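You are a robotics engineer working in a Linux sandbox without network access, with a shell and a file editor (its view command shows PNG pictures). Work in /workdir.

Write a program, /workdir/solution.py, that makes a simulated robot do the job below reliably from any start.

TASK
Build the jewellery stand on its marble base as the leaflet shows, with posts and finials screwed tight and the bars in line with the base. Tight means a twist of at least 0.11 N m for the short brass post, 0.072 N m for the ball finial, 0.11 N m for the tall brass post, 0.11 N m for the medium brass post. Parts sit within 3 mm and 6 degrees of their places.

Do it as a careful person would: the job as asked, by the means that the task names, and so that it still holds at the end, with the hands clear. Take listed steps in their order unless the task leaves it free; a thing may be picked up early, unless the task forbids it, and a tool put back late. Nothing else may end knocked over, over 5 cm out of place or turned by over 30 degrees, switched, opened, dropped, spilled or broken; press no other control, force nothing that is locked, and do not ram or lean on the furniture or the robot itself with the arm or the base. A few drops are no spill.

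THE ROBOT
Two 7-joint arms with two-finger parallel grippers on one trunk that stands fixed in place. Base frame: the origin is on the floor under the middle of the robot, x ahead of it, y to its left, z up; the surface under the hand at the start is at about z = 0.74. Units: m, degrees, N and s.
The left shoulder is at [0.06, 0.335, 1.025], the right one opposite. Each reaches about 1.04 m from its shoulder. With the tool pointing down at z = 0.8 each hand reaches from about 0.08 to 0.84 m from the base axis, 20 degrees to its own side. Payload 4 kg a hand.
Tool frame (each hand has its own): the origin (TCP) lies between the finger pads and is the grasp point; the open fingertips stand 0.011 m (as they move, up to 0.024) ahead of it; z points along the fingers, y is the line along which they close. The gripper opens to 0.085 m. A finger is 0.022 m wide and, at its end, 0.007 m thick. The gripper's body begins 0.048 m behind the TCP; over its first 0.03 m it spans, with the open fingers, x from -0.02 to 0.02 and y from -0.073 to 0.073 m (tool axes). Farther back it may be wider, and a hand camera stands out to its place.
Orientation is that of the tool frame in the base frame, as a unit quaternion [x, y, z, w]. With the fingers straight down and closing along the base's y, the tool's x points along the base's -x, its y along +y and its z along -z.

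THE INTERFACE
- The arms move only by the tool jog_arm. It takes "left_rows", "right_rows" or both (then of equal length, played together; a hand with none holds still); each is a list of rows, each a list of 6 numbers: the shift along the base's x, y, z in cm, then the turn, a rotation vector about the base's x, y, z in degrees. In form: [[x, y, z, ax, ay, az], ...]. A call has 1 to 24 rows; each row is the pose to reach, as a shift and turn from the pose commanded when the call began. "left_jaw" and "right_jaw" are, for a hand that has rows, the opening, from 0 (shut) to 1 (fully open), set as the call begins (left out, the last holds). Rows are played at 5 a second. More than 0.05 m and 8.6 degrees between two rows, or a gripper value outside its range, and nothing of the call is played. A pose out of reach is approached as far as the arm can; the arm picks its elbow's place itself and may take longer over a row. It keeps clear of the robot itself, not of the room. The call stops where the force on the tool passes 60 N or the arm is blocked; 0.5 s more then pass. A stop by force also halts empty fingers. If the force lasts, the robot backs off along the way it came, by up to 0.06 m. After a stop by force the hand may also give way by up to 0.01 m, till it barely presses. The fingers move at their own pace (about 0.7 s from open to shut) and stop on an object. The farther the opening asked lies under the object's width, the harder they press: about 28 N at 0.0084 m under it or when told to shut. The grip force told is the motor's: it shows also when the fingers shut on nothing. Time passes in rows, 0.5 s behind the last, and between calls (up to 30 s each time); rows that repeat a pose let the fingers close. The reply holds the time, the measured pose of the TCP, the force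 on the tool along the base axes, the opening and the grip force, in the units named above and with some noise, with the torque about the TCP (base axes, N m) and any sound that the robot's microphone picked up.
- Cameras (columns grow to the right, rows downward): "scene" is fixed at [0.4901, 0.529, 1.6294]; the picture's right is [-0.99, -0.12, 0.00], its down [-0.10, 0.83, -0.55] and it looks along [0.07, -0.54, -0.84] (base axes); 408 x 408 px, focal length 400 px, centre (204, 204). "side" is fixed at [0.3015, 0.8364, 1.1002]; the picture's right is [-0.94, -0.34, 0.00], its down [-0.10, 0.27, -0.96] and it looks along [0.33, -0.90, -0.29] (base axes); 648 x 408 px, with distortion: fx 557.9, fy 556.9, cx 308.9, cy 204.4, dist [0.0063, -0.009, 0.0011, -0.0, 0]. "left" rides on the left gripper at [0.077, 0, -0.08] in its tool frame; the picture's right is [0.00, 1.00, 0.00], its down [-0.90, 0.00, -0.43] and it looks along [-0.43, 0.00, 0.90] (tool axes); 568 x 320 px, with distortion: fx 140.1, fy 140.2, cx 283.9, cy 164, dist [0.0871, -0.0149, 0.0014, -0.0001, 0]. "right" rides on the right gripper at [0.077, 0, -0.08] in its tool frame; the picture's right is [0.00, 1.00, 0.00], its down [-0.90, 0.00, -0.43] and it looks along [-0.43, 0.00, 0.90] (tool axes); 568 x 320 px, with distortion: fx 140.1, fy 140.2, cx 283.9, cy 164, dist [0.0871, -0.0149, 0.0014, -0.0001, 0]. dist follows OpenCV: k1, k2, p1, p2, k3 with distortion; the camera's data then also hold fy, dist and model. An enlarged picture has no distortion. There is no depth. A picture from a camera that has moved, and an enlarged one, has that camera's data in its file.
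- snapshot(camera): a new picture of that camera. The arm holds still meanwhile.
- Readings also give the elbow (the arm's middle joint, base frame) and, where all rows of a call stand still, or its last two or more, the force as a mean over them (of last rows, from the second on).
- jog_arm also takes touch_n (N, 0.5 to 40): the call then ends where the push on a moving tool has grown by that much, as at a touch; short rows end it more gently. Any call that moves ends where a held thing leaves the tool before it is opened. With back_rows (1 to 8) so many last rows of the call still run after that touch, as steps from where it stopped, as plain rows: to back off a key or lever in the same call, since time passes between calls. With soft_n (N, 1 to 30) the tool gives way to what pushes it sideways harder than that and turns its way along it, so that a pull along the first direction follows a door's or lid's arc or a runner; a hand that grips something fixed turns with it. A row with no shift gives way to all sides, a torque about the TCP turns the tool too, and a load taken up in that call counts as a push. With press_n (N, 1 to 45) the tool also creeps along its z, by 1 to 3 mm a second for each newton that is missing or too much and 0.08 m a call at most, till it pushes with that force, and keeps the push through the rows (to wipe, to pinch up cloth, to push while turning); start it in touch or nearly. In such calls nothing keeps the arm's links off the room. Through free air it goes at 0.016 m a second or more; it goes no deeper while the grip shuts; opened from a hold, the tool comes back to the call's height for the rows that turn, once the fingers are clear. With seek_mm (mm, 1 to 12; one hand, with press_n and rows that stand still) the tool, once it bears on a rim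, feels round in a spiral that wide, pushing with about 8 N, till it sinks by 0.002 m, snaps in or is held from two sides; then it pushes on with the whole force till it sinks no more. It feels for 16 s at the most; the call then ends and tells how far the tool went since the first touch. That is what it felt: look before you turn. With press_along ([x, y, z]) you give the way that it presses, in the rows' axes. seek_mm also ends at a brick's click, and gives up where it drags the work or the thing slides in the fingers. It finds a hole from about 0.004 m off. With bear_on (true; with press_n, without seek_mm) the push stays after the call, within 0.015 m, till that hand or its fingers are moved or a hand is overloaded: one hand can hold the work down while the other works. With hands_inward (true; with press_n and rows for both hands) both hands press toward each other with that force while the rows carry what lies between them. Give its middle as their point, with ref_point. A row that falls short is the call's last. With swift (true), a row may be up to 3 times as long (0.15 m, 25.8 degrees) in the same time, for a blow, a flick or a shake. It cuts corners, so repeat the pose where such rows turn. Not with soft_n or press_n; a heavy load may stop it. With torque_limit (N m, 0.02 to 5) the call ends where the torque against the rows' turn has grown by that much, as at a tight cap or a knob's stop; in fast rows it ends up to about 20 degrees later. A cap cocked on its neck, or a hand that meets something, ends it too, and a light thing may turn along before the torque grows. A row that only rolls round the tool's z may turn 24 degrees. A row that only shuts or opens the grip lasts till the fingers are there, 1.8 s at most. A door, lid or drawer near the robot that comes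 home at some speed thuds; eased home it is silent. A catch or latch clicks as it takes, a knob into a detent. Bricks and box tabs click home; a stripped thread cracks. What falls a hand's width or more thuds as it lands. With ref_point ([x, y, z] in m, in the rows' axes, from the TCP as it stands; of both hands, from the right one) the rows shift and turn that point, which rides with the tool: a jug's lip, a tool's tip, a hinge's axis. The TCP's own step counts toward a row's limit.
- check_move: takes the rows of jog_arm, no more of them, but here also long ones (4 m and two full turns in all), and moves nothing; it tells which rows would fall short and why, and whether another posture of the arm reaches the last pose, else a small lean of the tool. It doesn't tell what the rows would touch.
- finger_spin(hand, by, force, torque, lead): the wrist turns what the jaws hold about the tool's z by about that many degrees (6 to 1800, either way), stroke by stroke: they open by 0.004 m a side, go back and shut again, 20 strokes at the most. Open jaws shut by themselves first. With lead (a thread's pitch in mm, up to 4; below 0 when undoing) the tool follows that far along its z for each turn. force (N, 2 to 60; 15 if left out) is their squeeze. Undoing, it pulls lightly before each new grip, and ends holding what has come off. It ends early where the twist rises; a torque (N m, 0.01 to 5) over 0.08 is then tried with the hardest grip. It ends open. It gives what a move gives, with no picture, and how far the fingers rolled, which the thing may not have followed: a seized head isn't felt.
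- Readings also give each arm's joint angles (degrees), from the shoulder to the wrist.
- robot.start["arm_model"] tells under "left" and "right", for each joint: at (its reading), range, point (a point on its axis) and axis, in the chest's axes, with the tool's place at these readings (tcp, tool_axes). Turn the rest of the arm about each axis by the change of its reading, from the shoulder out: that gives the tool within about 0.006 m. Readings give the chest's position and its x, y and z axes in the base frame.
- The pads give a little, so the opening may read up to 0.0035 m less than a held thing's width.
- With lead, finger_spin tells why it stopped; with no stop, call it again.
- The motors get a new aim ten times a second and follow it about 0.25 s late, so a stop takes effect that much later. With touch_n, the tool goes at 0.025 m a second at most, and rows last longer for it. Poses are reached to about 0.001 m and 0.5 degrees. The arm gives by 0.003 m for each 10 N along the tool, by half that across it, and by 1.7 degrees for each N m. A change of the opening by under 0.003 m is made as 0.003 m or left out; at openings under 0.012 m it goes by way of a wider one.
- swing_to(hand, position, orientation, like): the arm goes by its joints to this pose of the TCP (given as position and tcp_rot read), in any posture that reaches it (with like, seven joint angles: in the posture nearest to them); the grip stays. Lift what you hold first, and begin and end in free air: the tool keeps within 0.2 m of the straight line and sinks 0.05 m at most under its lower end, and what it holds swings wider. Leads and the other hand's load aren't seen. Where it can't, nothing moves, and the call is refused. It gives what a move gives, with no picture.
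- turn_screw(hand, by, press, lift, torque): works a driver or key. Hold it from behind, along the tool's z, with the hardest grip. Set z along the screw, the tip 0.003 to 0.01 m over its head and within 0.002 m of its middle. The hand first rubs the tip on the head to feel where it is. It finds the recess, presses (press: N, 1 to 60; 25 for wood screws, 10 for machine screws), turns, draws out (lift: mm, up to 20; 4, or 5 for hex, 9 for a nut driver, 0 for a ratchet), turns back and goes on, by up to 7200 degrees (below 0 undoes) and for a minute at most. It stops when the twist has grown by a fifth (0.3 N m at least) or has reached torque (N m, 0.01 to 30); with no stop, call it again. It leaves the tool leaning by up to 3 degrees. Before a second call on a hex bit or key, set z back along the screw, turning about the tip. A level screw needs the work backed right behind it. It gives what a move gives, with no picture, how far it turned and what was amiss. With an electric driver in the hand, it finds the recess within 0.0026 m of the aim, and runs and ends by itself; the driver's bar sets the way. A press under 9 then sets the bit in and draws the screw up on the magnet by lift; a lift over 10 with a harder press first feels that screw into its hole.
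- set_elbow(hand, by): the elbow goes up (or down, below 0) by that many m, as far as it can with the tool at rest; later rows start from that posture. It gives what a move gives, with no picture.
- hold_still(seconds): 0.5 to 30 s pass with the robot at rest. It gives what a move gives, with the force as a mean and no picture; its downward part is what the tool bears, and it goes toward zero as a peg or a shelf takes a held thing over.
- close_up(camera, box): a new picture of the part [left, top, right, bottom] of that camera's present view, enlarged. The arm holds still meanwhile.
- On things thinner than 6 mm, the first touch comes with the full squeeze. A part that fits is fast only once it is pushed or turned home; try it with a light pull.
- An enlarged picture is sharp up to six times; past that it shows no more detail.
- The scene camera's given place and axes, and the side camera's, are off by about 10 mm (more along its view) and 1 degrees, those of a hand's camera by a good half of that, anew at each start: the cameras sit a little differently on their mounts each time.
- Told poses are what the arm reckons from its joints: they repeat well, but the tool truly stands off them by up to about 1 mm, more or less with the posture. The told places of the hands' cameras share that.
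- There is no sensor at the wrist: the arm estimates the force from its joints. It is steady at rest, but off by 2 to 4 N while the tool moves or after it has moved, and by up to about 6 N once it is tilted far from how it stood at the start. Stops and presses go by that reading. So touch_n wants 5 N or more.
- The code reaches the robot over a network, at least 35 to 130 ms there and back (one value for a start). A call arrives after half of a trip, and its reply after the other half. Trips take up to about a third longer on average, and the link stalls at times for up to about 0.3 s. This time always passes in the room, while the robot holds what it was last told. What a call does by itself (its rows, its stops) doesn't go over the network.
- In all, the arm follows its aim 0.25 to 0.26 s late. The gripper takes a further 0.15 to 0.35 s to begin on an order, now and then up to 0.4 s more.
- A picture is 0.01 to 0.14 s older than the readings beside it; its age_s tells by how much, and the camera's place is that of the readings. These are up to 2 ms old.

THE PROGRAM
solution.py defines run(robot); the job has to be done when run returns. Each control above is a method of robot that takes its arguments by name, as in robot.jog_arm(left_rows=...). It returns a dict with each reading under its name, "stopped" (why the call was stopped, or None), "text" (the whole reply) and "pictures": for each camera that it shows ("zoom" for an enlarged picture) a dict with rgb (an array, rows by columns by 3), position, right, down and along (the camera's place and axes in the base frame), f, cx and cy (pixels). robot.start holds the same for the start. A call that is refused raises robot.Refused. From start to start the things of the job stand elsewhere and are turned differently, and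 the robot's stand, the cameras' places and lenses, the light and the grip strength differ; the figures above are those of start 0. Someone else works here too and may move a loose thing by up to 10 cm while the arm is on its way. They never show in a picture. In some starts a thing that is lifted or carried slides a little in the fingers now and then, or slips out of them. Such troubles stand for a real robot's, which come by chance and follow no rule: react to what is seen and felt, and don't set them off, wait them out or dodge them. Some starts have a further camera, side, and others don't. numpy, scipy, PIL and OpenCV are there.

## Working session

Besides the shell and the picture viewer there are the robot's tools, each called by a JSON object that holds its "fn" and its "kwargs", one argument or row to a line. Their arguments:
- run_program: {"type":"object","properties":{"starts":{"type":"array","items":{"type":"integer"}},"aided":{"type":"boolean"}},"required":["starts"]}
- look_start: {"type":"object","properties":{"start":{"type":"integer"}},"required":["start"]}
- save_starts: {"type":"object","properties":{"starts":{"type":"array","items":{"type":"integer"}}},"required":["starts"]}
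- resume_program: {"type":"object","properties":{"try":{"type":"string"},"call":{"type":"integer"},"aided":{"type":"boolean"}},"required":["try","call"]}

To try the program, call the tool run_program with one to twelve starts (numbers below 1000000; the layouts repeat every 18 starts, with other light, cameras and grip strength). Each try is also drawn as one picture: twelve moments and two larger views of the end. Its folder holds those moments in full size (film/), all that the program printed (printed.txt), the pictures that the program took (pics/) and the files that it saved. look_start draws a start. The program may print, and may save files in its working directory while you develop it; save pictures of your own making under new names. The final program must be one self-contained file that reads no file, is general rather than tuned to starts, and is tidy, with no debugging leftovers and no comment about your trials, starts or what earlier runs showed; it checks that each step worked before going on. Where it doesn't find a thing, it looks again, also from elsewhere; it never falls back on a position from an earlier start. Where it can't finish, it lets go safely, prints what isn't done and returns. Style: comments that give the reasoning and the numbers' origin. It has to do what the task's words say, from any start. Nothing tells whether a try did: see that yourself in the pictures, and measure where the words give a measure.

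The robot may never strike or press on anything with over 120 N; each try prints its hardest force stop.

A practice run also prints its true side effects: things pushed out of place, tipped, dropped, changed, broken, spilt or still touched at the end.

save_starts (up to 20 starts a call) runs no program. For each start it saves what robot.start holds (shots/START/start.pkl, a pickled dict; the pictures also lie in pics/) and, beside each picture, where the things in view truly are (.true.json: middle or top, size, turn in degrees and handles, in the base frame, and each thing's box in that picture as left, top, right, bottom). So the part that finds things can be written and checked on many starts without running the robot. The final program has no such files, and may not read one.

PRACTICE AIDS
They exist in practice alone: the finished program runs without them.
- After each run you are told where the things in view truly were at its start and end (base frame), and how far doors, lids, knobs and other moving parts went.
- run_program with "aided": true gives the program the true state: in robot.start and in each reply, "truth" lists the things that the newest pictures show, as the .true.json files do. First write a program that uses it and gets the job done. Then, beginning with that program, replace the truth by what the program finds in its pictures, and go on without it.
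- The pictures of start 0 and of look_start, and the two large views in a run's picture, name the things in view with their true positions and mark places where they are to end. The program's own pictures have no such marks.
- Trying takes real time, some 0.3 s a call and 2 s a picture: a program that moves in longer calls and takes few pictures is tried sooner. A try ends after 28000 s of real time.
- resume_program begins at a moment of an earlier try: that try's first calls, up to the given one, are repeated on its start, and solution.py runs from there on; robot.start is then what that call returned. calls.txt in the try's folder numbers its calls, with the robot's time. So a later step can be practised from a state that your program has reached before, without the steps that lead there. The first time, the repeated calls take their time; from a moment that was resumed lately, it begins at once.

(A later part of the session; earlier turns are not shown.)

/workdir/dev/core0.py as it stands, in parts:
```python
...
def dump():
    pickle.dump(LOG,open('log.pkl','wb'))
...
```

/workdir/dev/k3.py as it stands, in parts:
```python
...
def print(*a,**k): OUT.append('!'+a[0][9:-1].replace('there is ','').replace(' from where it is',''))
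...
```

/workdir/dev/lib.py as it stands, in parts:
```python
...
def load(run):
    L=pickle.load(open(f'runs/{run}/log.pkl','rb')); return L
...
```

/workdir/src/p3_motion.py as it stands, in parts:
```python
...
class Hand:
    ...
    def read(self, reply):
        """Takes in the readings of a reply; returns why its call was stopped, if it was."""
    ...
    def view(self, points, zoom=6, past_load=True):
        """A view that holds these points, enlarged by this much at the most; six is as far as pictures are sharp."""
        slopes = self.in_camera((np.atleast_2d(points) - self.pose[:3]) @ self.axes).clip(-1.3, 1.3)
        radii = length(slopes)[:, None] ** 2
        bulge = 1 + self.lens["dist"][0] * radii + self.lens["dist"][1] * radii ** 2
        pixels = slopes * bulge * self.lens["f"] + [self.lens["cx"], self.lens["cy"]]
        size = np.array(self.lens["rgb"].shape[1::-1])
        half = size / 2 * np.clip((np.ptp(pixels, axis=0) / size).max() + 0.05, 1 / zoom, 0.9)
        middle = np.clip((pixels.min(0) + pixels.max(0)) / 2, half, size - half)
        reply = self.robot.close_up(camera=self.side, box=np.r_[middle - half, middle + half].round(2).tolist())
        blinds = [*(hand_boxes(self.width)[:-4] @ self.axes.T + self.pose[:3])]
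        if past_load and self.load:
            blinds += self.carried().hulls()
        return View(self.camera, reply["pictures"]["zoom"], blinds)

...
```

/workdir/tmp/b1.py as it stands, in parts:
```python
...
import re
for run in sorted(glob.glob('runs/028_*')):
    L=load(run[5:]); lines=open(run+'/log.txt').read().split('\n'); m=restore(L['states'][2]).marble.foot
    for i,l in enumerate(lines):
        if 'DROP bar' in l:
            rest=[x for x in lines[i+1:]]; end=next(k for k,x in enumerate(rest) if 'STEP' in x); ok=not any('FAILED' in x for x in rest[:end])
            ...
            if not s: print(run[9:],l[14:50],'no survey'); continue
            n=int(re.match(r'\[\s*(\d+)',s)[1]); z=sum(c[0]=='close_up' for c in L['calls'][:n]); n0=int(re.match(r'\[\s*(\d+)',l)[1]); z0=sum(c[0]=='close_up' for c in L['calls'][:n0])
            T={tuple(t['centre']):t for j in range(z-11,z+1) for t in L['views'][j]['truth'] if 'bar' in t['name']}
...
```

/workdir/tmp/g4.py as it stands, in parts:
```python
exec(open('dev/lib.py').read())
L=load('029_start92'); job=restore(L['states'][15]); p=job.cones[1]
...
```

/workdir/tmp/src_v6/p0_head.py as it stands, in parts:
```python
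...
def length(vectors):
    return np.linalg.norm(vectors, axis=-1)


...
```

```bash
cd /workdir && cat > tmp/b2.py <<'E'
# collects the bar poses after forced drops, with the scene
exec(open('dev/lib.py').read())
import re
out=[]
for run in sorted(glob.glob('runs/028_*')):
    L=load(run[5:]); lines=open(run+'/log.txt').read().split('\n'); ims=[]
    for i,l in enumerate(lines):
        if 'DROP bar' in l:
            step=int([x for x in lines[:i] if 'STEP' in x][-1].split('STEP')[1].split()[0])
            rest=lines[i+1:]; end=next(k for k,x in enumerate(rest) if 'STEP' in x); ok=not any('FAILED' in x for x in rest[:end])
            s=next((x for x in rest[:end] if 'SURVEY' in x),None)
            if not s: continue
            n=int(re.match(r'\[\s*(\d+)',s)[1]); z=sum(c[0]=='close_up' for c in L['calls'][:n]); n0=int(re.match(r'\[\s*(\d+)',l)[1]); z0=sum(c[0]=='close_up' for c in L['calls'][:n0])
            T={tuple(t['centre']):t for j in range(z-11,z+1) for t in L['views'][j]['truth'] if 'bar' in t['name']}
            old={tuple(t['centre']) for j in range(1,z0-1) for t in L['views'][j]['truth'] if 'bar' in t['name']}
            new=[t for c,t in T.items() if min(length(np.array(c)-o) for o in old)>.004]
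            if new:
                out.append((run[5:],step,ok,new[0],L['states'][step],n))
                if not ok or new[0]['tilt']>30: print(run[9:],step,new[0]['centre'],new[0]['tilt'],' | '.join(re.sub(r'\s+',' ',x[14:]).replace('PRINT Trouble: ','!')[:44] for x in rest[:end] if re.search('PRINT|at bar|FETCH',x))[:420])
pickle.dump(out,open('tmp/bardrops.pkl','wb')); print(out[0][3])
E
python tmp/b2.py
```

```text
start1 9 [0.632, -0.26, 0.754] 90 !the bar slipped out of the fingers. |  at bar z215 [0.73 0.78] [155 129] moved [-5 |  at bar z217 [0.53 0.73] [176 179] moved [2. |  at bar z219 [0.91 1. ] [175 180] moved [-0. | !the right hand fell short: stopped in row 1 |  at bar z233 [0.52 0.74] [184 174] moved [-1 |  at bar z235 [0.96 1. ] [135 164] moved [ 0. | FETCHED bar right tilt 0 > 0 shift -38 roll  |  at bar z238 [0.86 0.78] [163 189] moved [ 0 | FETCH
start10 8 [0.811, 0.027, 0.749] 90 !the bar slipped out of the fingers. |  at bar z158 [0.57 0.55] [166 198] moved [1. | !no hand can take the bar from where it is. |  at bar z172 [0.63 0.55] [155 195] moved [1. | !no hand can take the bar from where it is. |  at bar z186 [0.9 0.84] [200 200] moved [ 0. |  at bar z188 [0.91 0.54] [196 200] moved [-4 | !no hand can take the bar from where it is. | PRINT FAILED 8
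start11 10 [0.66, -0.063, 0.763] 85 !the bar slipped out of the fingers. |  at bar z170 [0.49 0.3 ] [175 195] moved [0. | !the bar is not where it was expected. |  at bar z184 [0.73 0.33] [180 195] moved [-0 | FETCHED bar right tilt 0 > 0 shift 0 roll 0  | !the bar does not go onto the medium post. |  at bar z211 [0.88 0.51] [136 196] moved [ 0 | FETCHED bar right tilt 6 > 6 shift 0 roll 0  | !the bar does not go onto the medium post. | PRINT FAILED 10
start15 8 [0.736, 0.012, 0.749] 90 !the bar slipped out of the fingers. |  at bar z198 [0.86 0.5 ] [189 194] moved [ 2 | !the fingers did not meet the bar. |  at bar z212 [0.68 0.5 ] [200 200] moved [ 1 |  at bar z214 [0.1 0.13] [200 163] moved [2.8 | !the bar is not where it was expected. |  at bar z228 [0.77 0.66] [184 200] moved [ - |  at bar z230 [0.86 0.64] [195 200] moved [ 2 |  at bar z232 [0.8 0.65] [186 200] moved [-3. |  at bar z234 [0.67 0.
start16 8 [0.595, -0.165, 0.758] 95 !the bar slipped out of the fingers. |  at bar z143 [0.93 0.92] [168 200] moved [ 2 |  at bar z145 [0.8 0.01] [ 98 147] moved [-7. | !the bar is not where it was expected. |  at bar z159 [0.91 0.29] [165 197] moved [ 1 | FETCHED bar left tilt 6 > 6 shift 0 roll 0 b | !the bar does not go onto the short post. |  at bar z186 [0.86 0.5 ] [200 194] moved [ 2 | FETCHED bar left tilt -12 > -12 shift -10 ro | !the bar does 
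start16 9 [0.706, -0.142, 0.755] 0 !the bar slipped out of the fingers. |  at bar z216 [0.86 0.98] [176 119] moved [ 0 | !the right hand fell short: stopped in row 1 |  at bar z232 [0.98 0.98] [181 128] moved [ 0 | !the right hand fell short: stopped in row 1 |  at bar z248 [1. 0.88] [129 133] moved [ 0.2 | !the right hand fell short: stopped in row 1 | PRINT FAILED 9
start16 10 [0.665, -0.233, 0.758] 84 !the bar slipped out of the fingers. |  at bar z267 [0.46 0.55] [200 188] moved [ 0 |  at bar z269 [0.83 0.45] [173 191] moved [-1 | !the right hand fell short: out of reach. |  at bar z283 [0.88 0.45] [151 166] moved [ 0 | FETCHED bar right tilt 0 > 0 shift 20 roll 0 | !the bar does not go onto the medium post. |  at bar z310 [0.96 0.51] [184 194] moved [ 1 | FETCHED bar right tilt -12 > -12 shift -20 r | !the bar d
start17 9 [0.659, 0.054, 0.749] 90 !the bar slipped out of the fingers. |  at bar z182 [0.88 0.82] [200 197] moved [ - |  at bar z184 [0.82 0.87] [199 197] moved [-0 | !no hand can take the bar from where it is. |  at bar z198 [0.86 0.89] [200 198] moved [ - |  at bar z200 [0.84 0.81] [197 196] moved [-0 | !no hand can take the bar from where it is. |  at bar z214 [0.86 0.87] [200 200] moved [ - |  at bar z216 [0.84 0.87] [198 200] moved [-2 | !no han
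start3 9 [0.812, 0.056, 0.75] 149 !the bar slipped out of the fingers. |  at bar z146 [0.5 0.89] [197 113] moved [-3. | !no hand can take the bar from where it is. |  at bar z160 [0.52 0.86] [197 117] moved [-4 | !no hand can take the bar from where it is. |  at bar z174 [0.89 0.88] [109 115] moved [ 1 |  at bar z176 [0.61 0.76] [195 114] moved [ 1 |  at bar z178 [0.88 0.88] [108 113] moved [ - |  at bar z180 [0.43 0.79] [195 114] moved [1. | !no han
start3 10 [0.652, -0.227, 0.758] 95 !the bar slipped out of the fingers. |  at bar z197 [0.5 0.31] [200 195] moved [-0. | !the bar is not where it was expected. |  at bar z211 [0.86 0.37] [189 179] moved [-0 |  at bar z213 [0.71 0.49] [167 188] moved [ 0 | !the right hand fell short: out of reach. |  at bar z227 [0.93 0.36] [146 184] moved [ 0 | FETCHED bar right tilt -6 > -6 shift 0 roll  | !the bar does not go onto the medium post. | PRINT FAILED 10
start4 9 [0.628, -0.093, 0.769] 90 !the bar slipped out of the fingers. |  at bar z245 [0.84 0.7 ] [ 99 200] moved [ 0 | !no hand can take the bar from where it is. |  at bar z259 [0.73 0.86] [135 200] moved [ - |  at bar z261 [0.51 0.88] [196 194] moved [ 2 |  at bar z263 [0.41 0.85] [196 191] moved [-0 | !no hand can take the bar from where it is. |  at bar z277 [0.44 0.84] [189 200] moved [-1 |  at bar z279 [0.82 0.68] [200 121] moved [-3 |  at bar
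start4 10 [0.654, -0.299, 0.755] 180 !the bar slipped out of the fingers. |  at bar z300 [1. 0.99] [200 196] moved [ 0.6 | FETCHED bar right tilt 6 > 6 shift 0 roll 0  |  at bar z306 [1. 0.92] [200 193] moved [ 0.9
start6 8 [0.522, -0.264, 0.75] 0 !the bar slipped out of the fingers. |  at bar z139 [0.98 0.64] [182 140] moved [-0 |  at bar z141 [0.91 1. ] [200 194] moved [ 0. | FETCHED bar right tilt 0 > 0 shift -30 roll  | !the bar slipped out of the fingers. |  at bar z156 [0.98 1. ] [200 141] moved [-0. |  at bar z158 [1. 1.] [143 200] moved [ 0.4 - | FETCHED bar right tilt 0 > 0 shift 0 roll 0  | !the bar slipped out of the fingers. |  at bar z173 [0.94 0.
start6 8 [0.42, -0.122, 0.749] 90 !the bar slipped out of the fingers. |  at bar z156 [0.98 1. ] [200 141] moved [-0. |  at bar z158 [1. 1.] [143 200] moved [ 0.4 - | FETCHED bar right tilt 0 > 0 shift 0 roll 0  | !the bar slipped out of the fingers. |  at bar z173 [0.94 0.6 ] [154 129] moved [-0 |  at bar z175 [0.93 0.93] [136 146] moved [ 0 | FETCHED bar right tilt 0 > 0 shift -20 roll  |  at bar z178 [0.98 1. ] [200 195] moved [ 0. | FETCHED teal 
start6 8 [0.511, -0.295, 0.763] 3 !the bar slipped out of the fingers. |  at bar z173 [0.94 0.6 ] [154 129] moved [-0 |  at bar z175 [0.93 0.93] [136 146] moved [ 0 | FETCHED bar right tilt 0 > 0 shift -20 roll  |  at bar z178 [0.98 1. ] [200 195] moved [ 0. | FETCHED teal cone right tilt -6 > -6 shift 0 |  at bar z183 [0.99 0.99] [196 196] moved [ 0 | FETCHED teal cone left tilt 0 > 0 shift 0 ro |  at bar z188 [0.95 0.64] [200 169] moved [-0 | FETCH
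start9 8 [0.809, 0.116, 0.75] 0 !the bar slipped out of the fingers. |  at bar z164 [0.99 0.67] [194 200] moved [-0 | !no hand can take the bar from where it is. |  at bar z178 [0.99 0.93] [198 194] moved [-0 | !no hand can take the bar from where it is. |  at bar z192 [0.89 0.84] [196 200] moved [ - |  at bar z194 [0.89 0.92] [200 194] moved [ 1 | !no hand can take the bar from where it is. | PRINT FAILED 8
{'name': 'walnut bar', 'centre': [0.503, 0.049, 0.77], 'size': [0.098, 0.018, 0.02], 'yaw': -103.0, 'tilt': 0, 'foot_top_z': [0.76, 0.78]}
```

```bash
cd /workdir && wc -l src/*.py && cat src/p0_head.py src/p1_things.py
```

```text
   54 src/p0_head.py
  148 src/p1_things.py
  449 src/p2_vision.py
  295 src/p3_motion.py
  712 src/p4_job.py
 1658 total
"""Builds the jewellery stand with two arms and their hand cameras.

The cameras are calibrated on the marble's veins, and the parts are found by colour and outline.
Each part is looked at closely, picked up, set on its seat by sight and feel, and looked at again.
Posts and finials are turned home in strokes and proved tight with a torque stop. When a step goes
wrong, the hands are freed, everything is found anew, and the step is tried again.
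"""
from contextlib import suppress
from functools import partial
from itertools import product

import cv2
import numpy as np
from scipy import ndimage
from scipy.spatial import ConvexHull
from scipy.spatial.transform import Rotation

MM = 0.001
UP = np.array([0.0, 0.0, 1.0])
DOWN = np.diag([-1.0, 1.0, -1.0])  # the tool's axes with the fingers straight down
TABLE = 0.74  # its height, as the task gives it
CHANCE = np.random.default_rng(0)  # varies the views and grips of a step that keeps failing


class Trouble(Exception):
    """A step did not work; the message says what was seen or felt."""


def turned(axes, degrees):
    return Rotation.from_euler(axes, degrees, degrees=True).as_matrix()


def length(vectors):
    return np.linalg.norm(vectors, axis=-1)


def unit(vectors):
    return vectors / length(vectors)[..., None]


def azimuth(vectors):
    return np.degrees(np.arctan2(vectors[..., 1], vectors[..., 0]))


def wrapped(degrees, period=360):
    return (degrees + period / 2) % period - period / 2


def grid(centre, half, step):
    """Points over a level rectangle; rows run along x and columns along y."""
    x, y = (middle + np.arange(-reach, reach + step / 2, step) for middle, reach in zip(centre, half))
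    return np.stack(np.broadcast_arrays(x[:, None], y, centre[2]), -1)


# ---------------------------------------------------------------------------------------------
# The things. Their sizes are those of the kit, in mm; their places come from the pictures alone.
# ---------------------------------------------------------------------------------------------

def lathe(*profile, y=0):
    """The corners of a round, convex piece with these (radius, height) pairs."""
    around = turned("z", np.arange(0, 360, 11.25)[:, None])[:, :, 0]
    return np.vstack([radius * around + [0, y, height] for radius, height in profile]) * MM


def block(x, y, z):
    """The corners of a box with these (from, to) pairs."""
    return np.array(list(product(x, y, z))) * MM


def edge_points(hull):
    """Points along the creases of a convex hull, at most 4 mm apart."""
    for face, neighbours, plane in zip(hull.simplices, hull.neighbors, hull.equations):
        for corner, neighbour in enumerate(neighbours):
            if plane[:3] @ hull.equations[neighbour, :3] < 0.999:
                a, b = hull.points[np.delete(face, corner)]
                yield np.linspace(a, b, int(length(b - a) / (4 * MM)) + 2)


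class Shape:
    """A form of convex pieces, with its origin in the middle of its underside and z up.

    trim: pieces of another colour than the rest.  lying: its tilts at rest on its side.
    width: where it is gripped.  tips: the least height of the fingertips over its underside.
    waist: the least height of the pads' point of contact.  bite: that point's way from the tips.
    balance: where along its axis it is gripped when it lies.  thread: its turns, of 1 mm each.
    """

    def __init__(self, *pieces, trim=(), lying=(), width=0, tips=2, waist=0, bite=14, balance=13, thread=0):
        self.pieces, self.trim, self.lying, self.thread = pieces, trim, lying, thread
        self.width, self.tips, self.waist, self.bite, self.balance = MM * np.r_[width, tips, waist, bite, balance]
        hulls = [ConvexHull(piece) for piece in (*pieces, *trim)]
        self.planes = [np.unique(hull.equations.round(6), axis=0) for hull in hulls]
        points = np.vstack([run for hull in hulls for run in edge_points(hull)])
        self.cloud = points[np.unique((points / (4 * MM)).round(), axis=0, return_index=True)[1]]
        self.corners = np.vstack([*pieces, *trim])
        self.low, self.high = self.corners.min(0), self.corners.max(0)
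        self.middle, self.height = (self.low + self.high) / 2, self.high[2]

    def gap(self, points, pieces=None):
        """How far points lie outside the form, or its first few pieces; below zero inside."""
        return np.min([(points @ planes[:, :3].T + planes[:, 3]).max(-1) for planes in self.planes[:pieces]], 0)


def post_shape(shaft):
    """A shaft with a spigot on top, for the bar and the finial."""
    return Shape(lathe((8, 0), (8, shaft - 1), (7, shaft)), lathe((3, shaft), (3, shaft + 20), (2, shaft + 21)),
                 lying=(90,), width=16, waist=shaft - 12, balance=shaft / 2, thread=3)


def tray_shape(x, y):
    """Only a tray's rim can be in the way; it stands 11 mm over the table."""
    return Shape(*(block((side * x, side * (x - 3)), (-y, y), (0, 11)) for side in (-1, 1)),
                 *(block((-x, x), (side * y, side * (y - 3)), (0, 11)) for side in (-1, 1)))


BALL = [(11 * np.sin(angle), 13 - 11 * np.cos(angle)) for angle in np.linspace(0.5, 3.1, 12)]
COLLAR = Shape(lathe((16, 0), (16, 8.5), (14.5, 10)), lying=(40,), width=32, balance=5)  # it can lean on its stud
POSTS = {"short": post_shape(60), "tall": post_shape(130), "medium": post_shape(95)}  # the leaflet's order
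BAR = Shape(block((-9, 9), (-49, 49), (0, 14)), trim=[lathe((3, 14), (3, 20), y=y) for y in (-43, 43)], width=18)
FINIAL = Shape(lathe(*BALL), lathe((8, 0), (8, 5)), lying=(76.6,), width=22, waist=13, bite=6, thread=6)
CONE = Shape(lathe((13, 0), (13, 18), (3.5, 55), (2, 56)), lying=(104.4,), width=26, tips=2.5)
CONE_COLOURS = "pink", "teal", "cream"  # the leaflet's order
POT = Shape(lathe((24, 0), (24, 26)), lying=(90,), width=48, tips=10)
LID = Shape(lathe((23.5, 6), (23.5, 10)), lathe((19, 0), (19, 6)), trim=[lathe((7, 10), (7, 26))], width=14, tips=12)
LID_PLUG = 6 * MM  # how deep the lid sits in the pot
STUD = Shape(lathe((3, 0.5), (3, 16), (2, 17)))
TRAY_PIN = Shape(lathe((2.5, 0), (2.5, 7)))  # posts and finials come standing on these
PEG = Shape(lathe((3, 0), (3, 13), (2, 14)))
RING = Shape(lathe((28.5, 0), (28.5, 7)))  # the pot's place
SPIGOT = 21 * MM  # its length
SPIGOT_END = Shape(lathe((3, 0), (3, 6), (2, 7)))  # what shows of a post above its bar
MARBLE = Shape(block((-70, 70), (-135, 135), (-20, 0)))
TRAYS = {"blue": tray_shape(125, 95), "dark": tray_shape(150, 95)}
# The leaflet is an A3 board that leans back by 30 degrees on a wedge.
LEAFLET = Shape(np.vstack([block((0, 150), (-210, 210), (0,)), block((150,), (-210, 210), (260,))]))

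# On the marble, from its middle (x away from the robot, y to the left), from left to right.
STUDS = np.array([[39, 107.5, 0], [39, 0, 0], [39, -107.5, 0]]) * MM
PEGS = np.array([[-39, 105.4, 0], [-39, 58.1, 0], [-39, 10.8, 0]]) * MM
RING_PLACE = np.array([-39, -80.5, 0]) * MM
TRAY_FLOOR, TRAY_RAILS, MARBLE_TOP = TABLE + np.array([5, 11, 20]) * MM  # the bars come lying on the rails


class Thing:
    """A shape at a place: foot is the middle of its underside, turn holds its axes."""

    def __init__(self, name, shape, colour, foot=None, turn=np.eye(3)):
        self.name, self.shape, self.colour, self.foot, self.turn = name, shape, colour, foot, turn

    def at(self, foot, turn):
        return Thing(self.name, self.shape, self.colour, foot, turn)

    def copy(self):
        return self.at(self.foot, self.turn)

    def is_like(self, other):
        return self.shape is other.shape and self.colour == other.colour

    def placed(self, points):
        return points @ self.turn.T + self.foot

    def gap(self, points):
        return self.shape.gap((points - self.foot) @ self.turn)

    @property
    def middle(self):
        return self.placed(self.shape.middle)

    @property
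    def cloud(self):
        return self.placed(self.shape.cloud)

    @property
    def bottom(self):
        return self.placed(self.shape.corners)[:, 2].min()

    @property
    def top(self):
        return self.placed(self.shape.corners)[:, 2].max()

    @property
    def upright(self):
        return self.turn[2, 2] > 0.9  # within 26 degrees

    @property
    def yaw(self):
        return azimuth(self.turn[:, 1]) - 90

    def resting(self, turn, point):
        """The thing turned so, with its point of balance over a point and its bottom level with that."""
        thing = self.at(point - turn[:, 2] * self.shape.balance, turn)
        return thing.at(thing.foot + UP * (point[2] - thing.bottom), turn)

    @property
    def ground(self):
        """The point under its point of balance, level with its bottom."""
        return np.r_[self.placed(UP * self.shape.balance)[:2], self.bottom]

    def hulls(self):
        return [self.placed(piece) for piece in (*self.shape.pieces, *self.shape.trim)]
```

```bash
cd /workdir && cat src/p2_vision.py
```

```text
# ---------------------------------------------------------------------------------------------
# Seeing
# ---------------------------------------------------------------------------------------------

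# Typical tones of the materials (see tones), taken against the white of the marble.
PALETTE = {
    "brass": [(1.15, 0.32, -1.0), (0.7, 0.22, -1.0), (0.35, 0.14, -1.6), (0.6, 0.2, 0.0)],
    "walnut": [(0.6, -0.04, -0.9)],
    "pink": [(0.3, -0.28, -0.6), (0.15, -0.16, 0.1)],
    "teal": [(-1.05, 0.5, -1.1), (-0.65, 0.33, -1.1)],
    "cream": [(0.27, 0.06, -0.3), (0.2, 0.05, 0.2)],
    "table": [(-0.03, 0.12, -0.3), (-0.03, 0.12, -1.0)],
    "white": [(0.0, 0.0, 0.0), (0.03, 0.0, -0.7)],
    "dark": [(-0.05, -0.02, -1.35)],
    "blue": [(-0.58, -0.09, -0.9)],
}
TONE_WEIGHTS = np.float32([1, 2.5, 0.2])  # the green axis spreads least, brightness goes with the light
CONFIRMED = 0.5  # a thing is there if edges show along this share of its outline


def tones(rgb):
    """Red against blue, green against both, and brightness, as logarithms: shade barely moves the first two."""
    red, green, blue = np.moveaxis(np.log(cv2.GaussianBlur(rgb.astype(np.float32), (0, 0), 0.8) + 8), 2, 0)
    return np.dstack([red - blue, green - (red + blue) / 2, (red + green + blue) / 3])


class Camera:
    """What calibrate() learns of a hand's camera."""

    def __init__(self):
        self.offset = np.zeros(7)  # shift and turn on its mount, in its own axes; the arm's error in height
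        self.white = np.float32([0, 0, 5.3])  # the marble's tones


class View:
    """An enlarged picture; blinds are the convex pieces of the hand that are in it."""

    def __init__(self, camera, picture, blinds=()):
        self.camera, self.rgb, self.blinds = camera, picture["rgb"], blinds
        self.told_place = np.array(picture["position"])
        told_axes = np.array([picture["right"], picture["down"], picture["along"]]).T
        self.told_axes = Rotation.from_matrix(told_axes).as_matrix()
        self.focal = picture["f"]
        self.centre = np.array([picture["cx"], picture["cy"]]) - 0.5  # OpenCV counts from a pixel's middle
        self.correct(camera.offset)

    def correct(self, offset):
        self.place = self.told_place + self.told_axes @ offset[:3] + UP * offset[6]
        self.axes = self.told_axes @ Rotation.from_rotvec(offset[3:6]).as_matrix()

    def tones(self):
        return tones(self.rgb) - self.camera.white

    def materials(self):
        """For each material, the picture of where it shows."""
        seen = self.tones()
        far = np.array([np.min([length((seen - np.float32(tone)) * TONE_WEIGHTS) for tone in typical], 0)
                        for typical in PALETTE.values()])
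        return {name: far.argmin(0) == index for index, name in enumerate(PALETTE)}

    def pixels(self, points):
        local = (points - self.place) @ self.axes
        return local[..., :2] / np.maximum(local[..., 2:], 5 * MM) * self.focal + self.centre

    def on_level(self, pixels, height):
        rays = (pixels - self.centre) / self.focal @ self.axes[:, :2].T + self.axes[:, 2]
        return self.place + rays * (height - self.place[2]) / rays[..., 2:]

    def sample(self, image, points):
        """The image laid out on a level grid of points."""
        rows, columns = np.array(points.shape[:2]) - 1
        corners = np.array([[0, 0], [columns, 0], [0, rows], [columns, rows]])
        local = (points[corners[:, 1], corners[:, 0]] - self.place) @ self.axes
        steps = np.array([(local[1] - local[0]) / columns, (local[2] - local[0]) / rows, local[0]]).T
        lens = np.array([[self.focal, 0, self.centre[0]], [0, self.focal, self.centre[1]], [0, 0, 1]])
        flat = cv2.warpPerspective(image, lens @ steps, (columns + 1, rows + 1),
                                   flags=cv2.INTER_LINEAR | cv2.WARP_INVERSE_MAP)
        flat[(points - self.place) @ self.axes[:, 2] < 0] = 0
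        return flat

    def cover(self, hulls):
        """The picture of where convex pieces show."""
        mask = np.zeros(self.rgb.shape[:2], np.uint8)
        for hull in hulls:
            cv2.fillConvexPoly(mask, cv2.convexHull(self.pixels(hull).round().astype(np.int32)), 1)
        return mask

    def hidden(self, hulls=()):
        """The picture of what the hand and other pieces hide, with a margin."""
        return cv2.dilate(self.cover([*self.blinds, *hulls]), np.ones((7, 7), np.uint8))


def shares(views, images, points):
    """The mean over the views of their images, on a level grid; the last channel tells where there is a view."""
    total = sum(view.sample(image, points) for view, image in zip(views, images))
    return total / np.maximum(total[..., -1:], 0.9)


def with_seen(view, layers):
    """Layers of a view stacked with the mask of what it sees, for shares()."""
    return np.dstack([*layers, np.ones(view.rgb.shape[:2])]).astype(np.float32) * (1 - view.hidden())[..., None]


def best_rectangle(inside, outside, points, half):
    """The middle, turn and score (0 to 2) of the rectangle that best holds one map and is ringed by another."""
    step = points[1, 0, 0] - points[0, 0, 0]
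    kernel = grid((0, 0, 0), [step * np.ceil((np.hypot(*half) + 0.015) / step)] * 2, step)
    found = []
    for yaw in range(-40, 41):
        beyond = (np.abs(kernel @ turned("z", yaw))[..., :2] - half).max(-1)
        bands = [(beyond <= 0) & (beyond > -0.03), (beyond > 0) & (beyond < 0.015)]
        score = sum(cv2.filter2D(image, -1, band / band.sum(), borderType=cv2.BORDER_CONSTANT)
                    for image, band in zip((inside, outside), bands))
        best = np.unravel_index(score.argmax(), score.shape)
        found.append((points[best], turned("z", yaw), score[best]))
    return max(found, key=lambda rectangle: rectangle[2])


def find_marble(views):
    """The marble is the pale, colourless rectangle; the table's own tone stands in for a white balance."""
    images = []
    for view in views:
        seen = view.tones()
        table = np.median(seen[(seen[..., 1] > 0.05) & (seen[..., 2] > -1)], 0)
        redder, greener, brighter = np.moveaxis(seen - table, 2, 0)
        images.append(with_seen(view, [(np.abs(redder) < 0.25) & (greener < -0.07) & (brighter > -0.4)]))
    points = grid((0.6, 0, MARBLE_TOP), (0.3, 0.45), 2 * MM)
    pale = shares(views, images, points)[..., 0]
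    foot, turn, score = best_rectangle(pale, 1 - pale, points, MARBLE.high[:2])
    return Thing("marble", MARBLE, "white", foot, turn) if score > 1.35 else None  # a bare table scores 1


def find_fixtures(views, marble):
    """The trays and the leaflet, which the hands have to keep clear of."""
    names = ["blue", "dark", "white", "table"]
    images = [with_seen(view, [materials[name] for name in names])
              for view in views for materials in [view.materials()]]
    points = grid((0.66, 0, TRAY_FLOOR), (0.34, 0.65), 2 * MM)
    blue, dark, white, table, seen = np.moveaxis(shares(views, images, points), 2, 0)
    found = []
    for name, share in (("blue", blue), ("dark", dark)):
        middle, turn, score = best_rectangle(share, table, points, TRAYS[name].high[:2])
        if score > 1.1:
            found.append(Thing("tray", TRAYS[name], name, np.r_[middle[:2], TABLE], turn))
    # Of the leaflet, which stands behind the rest, the front edge and the ends show against the table.
    behind = (points[..., 0] > marble.foot[0] + 0.1) * seen
    for tray in found:
        behind *= (np.abs((points - tray.foot) @ tray.turn)[..., :2] > tray.shape.high[:2] + 5 * MM).any(-1)
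    middle, turn, score = best_rectangle((1 - table) * behind, table * behind, points, (0.03, LEAFLET.high[1]))
    if score > 0.9:
        found.append(Thing("leaflet", LEAFLET, "white", np.r_[(middle - 0.03 * turn[:, 0])[:2], TABLE], turn))
        fit(found[-1], views, shifts([10 * MM, 0, 0], [0, 10 * MM, 0]) + turns(0.05 * UP), found[:-1], (15, 8, 4, 2))
    return found


def match_veins(views, marble, step, reach):
    """Rows of (view, other view, pixel in one, pixel in the other) that show the same bit of the marble's veins."""
    half = 16  # of a patch, in steps
    local = grid((0, 0, 0), (0.09, 0.155), step)
    points = marble.placed(local)
    maps = []
    for view in views:
        top = view.sample(view.tones() + 9, points) - 9
        usable = (np.abs(local[..., :2]) < MARBLE.high[:2] - 4 * MM).all(-1) & (top[..., 2] > -1.1)
        usable &= np.abs(top[..., :2]).max(-1) < 0.3  # the brass pins stand off the plane
        veins = cv2.GaussianBlur(top[..., 2], (0, 0), 1.2) - cv2.GaussianBlur(top[..., 2], (0, 0), 6)
        maps.append((veins, ndimage.minimum_filter(usable, 2 * half + 3, mode="constant")))
    matches = []
    for a, (veins, usable) in enumerate(maps):
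        corners = cv2.goodFeaturesToTrack(veins, 25, 0.05, half, mask=usable.astype(np.uint8), blockSize=15)
        corners = [] if corners is None else corners[:, 0, ::-1].astype(int)
        for (row, column), (b, (other, also_usable)) in product(corners, enumerate(maps)):
            patch = veins[row - half:row + half + 1, column - half:column + half + 1]
            top, left = max(row - half - reach, 0), max(column - half - reach, 0)
            window = other[top:row + half + reach + 1, left:column + half + reach + 1]
            score = cv2.matchTemplate(window, patch, cv2.TM_CCOEFF_NORMED)
            i, j = np.unravel_index(score.argmax(), score.shape)
            there = (top + i + half, left + j + half)
            peaked = score[i, j] > 0.8 and 0 < i < score.shape[0] - 1 and 0 < j < score.shape[1] - 1
            if a != b and peaked and also_usable[there]:
                # The top of a parabola through the peak and its two neighbours, each way.
                finer = [(p - r) / (2 * (p + r - 2 * q)) for p, q, r in (score[i - 1:i + 2, j], score[i, j - 1:j + 2])]
                point = points[there] + marble.turn[:, :2] @ finer * step
                matches.append((a, b, *views[a].pixels(points[row, column]), *views[b].pixels(point)))
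    return np.array(matches)


def likeliest(amounts, slopes, gaps, weights, widths):
    """The amounts, each expected within 1 of zero, that best close the gaps left by the present ones.

    slopes tell how much each amount closes each gap; gaps that stay wider than their widths lose their weight.
    """
    gaps = gaps + slopes @ amounts
    for _ in range(10):
        weighted = slopes.T * weights / (1 + ((gaps - slopes @ amounts) / widths) ** 2)
        amounts = np.linalg.solve(weighted @ slopes + np.eye(len(amounts)), weighted @ gaps)
    return amounts, np.abs(gaps - slopes @ amounts)


def calibrate(camera, views, marble):
    """Sets the camera's offset so that views from all round agree on the veins; returns whether they then do."""
    def apart(amounts):
        errors, gaps = amounts * spread, np.zeros((len(matches), 3))
        for index, (view, of_arm) in enumerate(zip(views, errors[7:].reshape(-1, 6))):
            view.correct(errors[:7] + np.r_[of_arm, 0])
            first, second = matches[:, 0] == index, matches[:, 1] == index
            gaps[first] += view.on_level(matches[first, 2:4], MARBLE_TOP)
            gaps[second] -= view.on_level(matches[second, 4:6], MARBLE_TOP)
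        return gaps[:, :2].ravel()

    # The camera is off by some 6 mm and 0.01 rad on its mount, and the arm by up to 1 mm anew in each posture.
    spread = np.r_[np.repeat([6 * MM, 0.01], 3), MM, np.tile(np.repeat([0.5 * MM, 0.0015], 3), len(views))]
    amounts = np.zeros(len(spread))
    for step, reach in ((0.8 * MM, 30), (0.4 * MM, 8)):
        matches = match_veins(views, marble, step, reach)
        if len(matches) < 100:
            return False
        gaps = apart(amounts)
        slopes = np.array([gaps - apart(amounts + way) for way in np.eye(len(amounts))]).T
        amounts, _ = likeliest(amounts, slopes, gaps, (0.3 * MM) ** -2, step * reach / 12)
        misses = np.abs(apart(amounts))
    points = grid(marble.foot, (0.05, 0.11), 2 * MM)
    seen = np.vstack([view.sample(tones(view.rgb), points) for view in views])
    camera.offset, camera.white = (amounts * spread)[:7], np.median(seen[seen[..., 2] > 4.2], 0)
    return np.median(misses) < 0.3 * MM


def outline(view, thing, hidden):
    """Points on the thing's outline that the view shows, with the outline's outward normals in the picture."""
    points, normals = [], []
    for piece in map(thing.placed, thing.shape.pieces):
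        pixels = view.pixels(piece)
        ring = cv2.convexHull(pixels.astype(np.float32), returnPoints=False)[:, 0]
        ring = np.r_[ring, ring[0]]
        sides = np.diff(pixels[ring], axis=0)
        way = np.r_[0, np.cumsum(length(sides))]
        at = np.arange(0.5, way[-1], max(2.5, way[-1] / 200))
        points.append(np.array([np.interp(at, way, values) for values in piece[ring].T]).T)
        normals.append(unit(sides[np.searchsorted(way, at) - 1, ::-1] * [1, -1]))
    points, normals = np.vstack(points), np.vstack(normals)
    blocked = np.pad((hidden | view.cover(thing.hulls()))[3:-3, 3:-3], 3, constant_values=1)
    outside = np.clip(view.pixels(points) + 2.5 * normals, 0, np.array(blocked.shape[::-1]) - 1)
    column, row = outside.round().astype(int).T
    shown = blocked[row, column] == 0
    return points[shown], normals[shown]


def find_edges(seen, pixels, normals, colour, reach):
    """How far out along each normal the colour gives way to what lies beyond it; NaN where it does not.

    seen holds the tones and the plain colours of the picture.
    """
    if not len(pixels):
        return np.zeros(0)
    steps = np.arange(-2 * reach - 8, 2 * reach + 9) / 2
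    lines = (pixels[:, None] + normals[:, None] * steps[:, None]).astype(np.float32)
    profile, plain = (cv2.remap(image, lines[..., 0], lines[..., 1], cv2.INTER_CUBIC, borderMode=cv2.BORDER_REPLICATE)
                      for image in seen)
    profile = profile[..., :2] * TONE_WEIGHTS[:2]
    beyond = profile[:, -4:].mean(1, keepdims=True)
    toward = np.float32(PALETTE[colour][0][:2]) * TONE_WEIGHTS[:2] - beyond
    contrast = length(toward) + 1e-6
    # Part of the contrast counts in full: brass mirrors what is round it and so is dull at its sides.
    inside = np.clip(((profile - beyond) * toward).sum(-1) / contrast / np.minimum(0.8 * contrast, 0.45), 0, 1)
    if colour == "cream":  # its lit side burns out to white, which then only outshines what lies beyond
        brighter = (plain - plain[:, -4:].mean(1, keepdims=True)).mean(-1)
        inside = np.maximum(inside, np.clip(brighter / 20, 0, 1) * (plain.max(-1) > 245))
    rise = ndimage.correlate1d(inside, np.r_[1:7, 0, -6:0] / 21, axis=1, mode="nearest")
    rough = steps[(rise * np.exp(-0.25 * (steps / reach) ** 2)).argmax(1)]
    # Blur carries a bright colour outward, so the edge itself is the steepest step close by.
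    slope = length(ndimage.correlate1d(plain, [1, 1, 0, -1, -1], axis=1, mode="nearest"))
    fine = steps[(slope * np.exp(-((steps + 0.5 - rough[:, None]) / 3) ** 2)).argmax(1)]
    return np.where((rise.max(1) > 0.3) & (contrast[:, 0] > 0.15), fine, np.nan)


def shifts(*ways):
    return [np.r_[way, 0, 0, 0] for way in ways]


def turns(*ways):
    return [np.r_[0, 0, 0, way] for way in ways]


def fit(thing, views, freedom, others=(), reaches=(5, 3, 1.5, 1)):
    """Moves the thing till its outline lies on the edges in the views.

    freedom lists the ways in which it may move (shifts, and turns about its middle), each as large
    as its likely error; reaches are the search widths of the rounds, in mm. Each view may also be
    shifted, as the arm errs by up to 1 mm, and may show edges a little too far out or in.
    Returns for each view how many points of the outline it confirms, and how many it shows.
    """
    start, freedom = thing.copy(), np.array(freedom)
    amounts, seen = np.zeros(len(freedom) + 3 * len(views)), []
    for view in views:
        far = length(thing.middle - view.place)
        # No edge is to be expected behind a nearer thing, or before one of the same colour.
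        masks = [hull for other in others if length(other.middle - view.place) < far or other.colour == thing.colour
                 for hull in other.hulls()]
        scale = view.focal * MM / max((thing.middle - view.place) @ view.axes[:, 2], 0.05)  # pixels for a mm
        view_error = 0.2 + 2 * far  # mm; the error in the arm's angles counts for more from afar
        seen.append(((view.tones(), np.float32(view.rgb)), view.hidden(masks), scale, view_error))
    for reach in reaches:
        slopes, gaps, owners = [], [], []
        for index, (view, (image, hidden, scale, view_error)) in enumerate(zip(views, seen)):
            points, normals = outline(view, thing, hidden)
            pixels = view.pixels(points)
            ways = freedom[:, None, :3] + np.cross(freedom[:, None, 3:], points - thing.middle)
            by_thing = ((view.pixels(points + ways / 100) - pixels) * normals).sum(-1).T * 100 / scale
            by_view = np.zeros((len(points), len(views), 3))
            by_view[:, index] = np.c_[normals * view_error, np.full(len(points), 0.15)]
            by_view = by_view.reshape(-1, 3 * len(views))
            slopes.append(np.c_[by_thing, by_view])
            pixels += normals * scale * (by_view @ amounts[len(freedom):])[:, None]
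            gaps.append(find_edges(image, pixels, normals, thing.colour, 2 + round(reach * scale)) / scale)
            owners.append(np.full(len(points), index))
        shown, found = np.array([len(each) for each in gaps]), np.isfinite(np.concatenate(gaps))
        slopes, gaps, owners = (np.concatenate(each)[found] for each in (slopes, gaps, owners))
        noise = np.array([0.15 + 0.6 / scale for _, _, scale, _ in seen])[owners]  # mm; 0.6 pixels of it are blur
        # Neighbouring points err alike, so a view counts as 30 of them at the most.
        weights = np.minimum(30 / shown[owners], 1) / noise ** 2
        amounts, misses = likeliest(amounts, slopes, gaps, weights, np.maximum(noise, reach / 4))
        change = amounts[:len(freedom)] @ freedom
        thing.turn = Rotation.from_rotvec(change[3:]).as_matrix() @ start.turn
        thing.foot = start.middle + change[:3] - thing.turn @ thing.shape.middle
    return np.bincount(owners[misses < 2 * noise], minlength=len(views)), shown


def floor_under(point, bases):
    """The level at this point: that of the marble, of a tray's floor or of the table."""
    for base in bases:
        if base.shape is not LEAFLET and (np.abs((point - base.foot) @ base.turn) < base.shape.high)[:2].all():
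            return MARBLE_TOP if base.shape is MARBLE else TRAY_FLOOR
    return TABLE


def loose_ways(thing):
    """The ways in which a thing can move on a level floor and show it."""
    return shifts([4 * MM, 0, 0], [0, 4 * MM, 0]) + turns(0.2 * UP) * (thing.shape is BAR or not thing.upright)


def leaning_ways(thing):
    """The ways in which a thing can differ from that if it rests on something: a fallen one may also lean."""
    return shifts(4 * MM * UP) + turns(0.15 * thing.turn[:, 1]) * (not thing.upright)


def share(confirmed, shown):
    """The share of an outline that the counts of fit() confirm; under 30 points prove little."""
    return confirmed.sum() / max(shown.sum(), 30)


def fit_at_rest(thing, views, others, bases):
    """Fits a loose thing and sets it on what bears it, unless it clearly leans. Returns its share()."""
    level = thing.copy()
    leaning = share(*fit(thing, views, loose_ways(thing) + leaning_ways(thing), others))
    floors = np.array([floor_under(thing.middle, bases)] + [TRAY_RAILS] * (thing.shape is BAR))
    level = level.resting(turned("z", thing.yaw - level.yaw) @ level.turn,
                          np.r_[thing.ground[:2], floors[np.abs(floors - thing.bottom).argmin()]])
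    resting = share(*fit(level, views, loose_ways(level), others, (2, 1, 1)))
    if thing.upright or resting > leaning - 0.1:
        thing.foot, thing.turn = level.foot, level.turn
        return resting
    return leaning


def refine(thing, views, others, loose):
    """The thing as close views show it, with the counts of fit().

    What does not fit well is sought farther off and, if it is loose, leaning and in its other poses of rest.
    """
    def guesses():
        yield thing.copy(), shifts(0.7 * MM * UP), (3, 2, 1, 1)
        yield thing.copy(), shifts(0.7 * MM * UP), (6, 4, 2, 1)
        if loose:
            yield thing.copy(), leaning_ways(thing), (6, 4, 2, 1)
            for turn in rest_turns(thing.shape, 30):
                guess = thing.resting(turned("z", thing.yaw) @ turn, thing.ground)
                yield guess, leaning_ways(guess), (6, 4, 2, 1)

    best = None
    for guess, ways, reaches in guesses():
        counts = fit(guess, views, loose_ways(guess) + ways, others, reaches)
        if not best or share(*counts) > share(*best[1:]) + 0.03:
            best = guess, *counts
        if share(*best[1:]) > 0.92:  # a wrong pose never explains this much
            break
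    return best


def rest_turns(shape, step):
    """The turns in which a part can rest, this many degrees apart."""
    upright = [(yaw, 0) for yaw in (np.arange(-90, 90, step / 1.5) if shape is BAR else [0])]
    return turned("ZY", upright + list(product(range(0, 360, step), shape.lying)))


def likely_places(part, space, points, steps):
    """Rows of (score, thing) where a part may be, standing and lying.

    space holds the share of its colour at levels over a grid of points; a part is where its own
    space is full of that colour and the shell round it is not.
    """
    def mean(cells, offsets):
        x, y, z = (offsets / steps).round().astype(int).T
        offsets = (x * space.shape[1] + y) * space.shape[2] + z.clip(0, space.shape[2] - 1)
        return sum(space.take(cells * space.shape[2] + offset, mode="clip") for offset in offsets) / len(offsets)

    shape, choose = part.shape, np.random.default_rng(0).permutation
    spans = (np.arange(-half, half, 3 * MM) for half in (shape.high - shape.low) / 2 + 9 * MM)
    probes = np.stack(np.meshgrid(*spans), -1).reshape(-1, 3)
    gap = shape.gap(probes + shape.middle, len(shape.pieces))
    cells = np.flatnonzero(space.max(2) > 0.5)
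    poses = list(product(rest_turns(shape, 15), (TRAY_FLOOR, MARBLE_TOP)))
    heights = [floor - TABLE - ((shape.corners - shape.middle) @ turn[2]).min() for turn, floor in poses]
    best, chosen = np.zeros((2, 2, points[..., 0].size))
    for index, ((turn, floor), height) in enumerate(zip(poses, heights)):
        offsets, lies = probes @ turn.T + UP * height, int(turn[2, 2] < 0.9)
        shell = (gap > 3 * MM) & (gap < 7 * MM) & (offsets[:, 2] > floor - TABLE + 2 * MM)
        kept = cells[mean(cells, UP[None] * height) > 0.1]
        scores = mean(kept, choose(offsets[gap < -MM])[:150]) - mean(kept, choose(offsets[shell])[:250])
        scores *= 0.8 if lies else 1  # of its many turns one always fits by chance
        better = scores > best[lies, kept]
        best[lies, kept[better]], chosen[lies, kept[better]] = scores[better], index
    best, chosen = (each.reshape(2, *points.shape[:2]) for each in (best, chosen.astype(int)))
    for lies, *cell in np.argwhere((best > 0.2) & (best == ndimage.maximum_filter(best, (1, 9, 9)))):
        index = chosen[lies][tuple(cell)]
        turn = poses[index][0]
        yield best[lies][tuple(cell)], part.at(points[tuple(cell)] + UP * heights[index] - turn @ shape.middle, turn)


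def find_parts(views, parts, others, bases):
    """Things like these parts that show in the views, leaving out what the others account for."""
    steps, offers = np.array([2, 2, 4]) * MM, []
    points = grid((0.62, 0, TABLE), (0.32, 0.65), steps[0])
    materials = [view.materials() for view in views]
    for colour in sorted({part.colour for part in parts}):
        kinds = {part.shape: part for part in parts if part.colour == colour}
        images = [with_seen(view, [shown[colour]]) for view, shown in zip(views, materials)]
        heights = np.arange(0, max(shape.height for shape in kinds) + 0.035, steps[2])
        space = np.dstack([shares(views, images, points + UP * height)[..., 0].copy() for height in heights])
        offers += [offer for part in kinds.values() for offer in likely_places(part, space, points, steps)]
    found = []
    for _, thing in sorted(offers, key=lambda offer: -offer[0]):
        def is_free():
            printed = any(base.shape is LEAFLET and base.gap(thing.middle) < -8 * MM for base in bases)  # a picture
            return not printed and all(other.gap(thing.middle) > 4 * MM for other in [*others, *found])

        wanted = sum(map(thing.is_like, found)) < sum(map(thing.is_like, parts))
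        if wanted and is_free() and fit_at_rest(thing, views, [*others, *found], bases) > CONFIRMED and is_free():
            found.append(thing)
    return found
```

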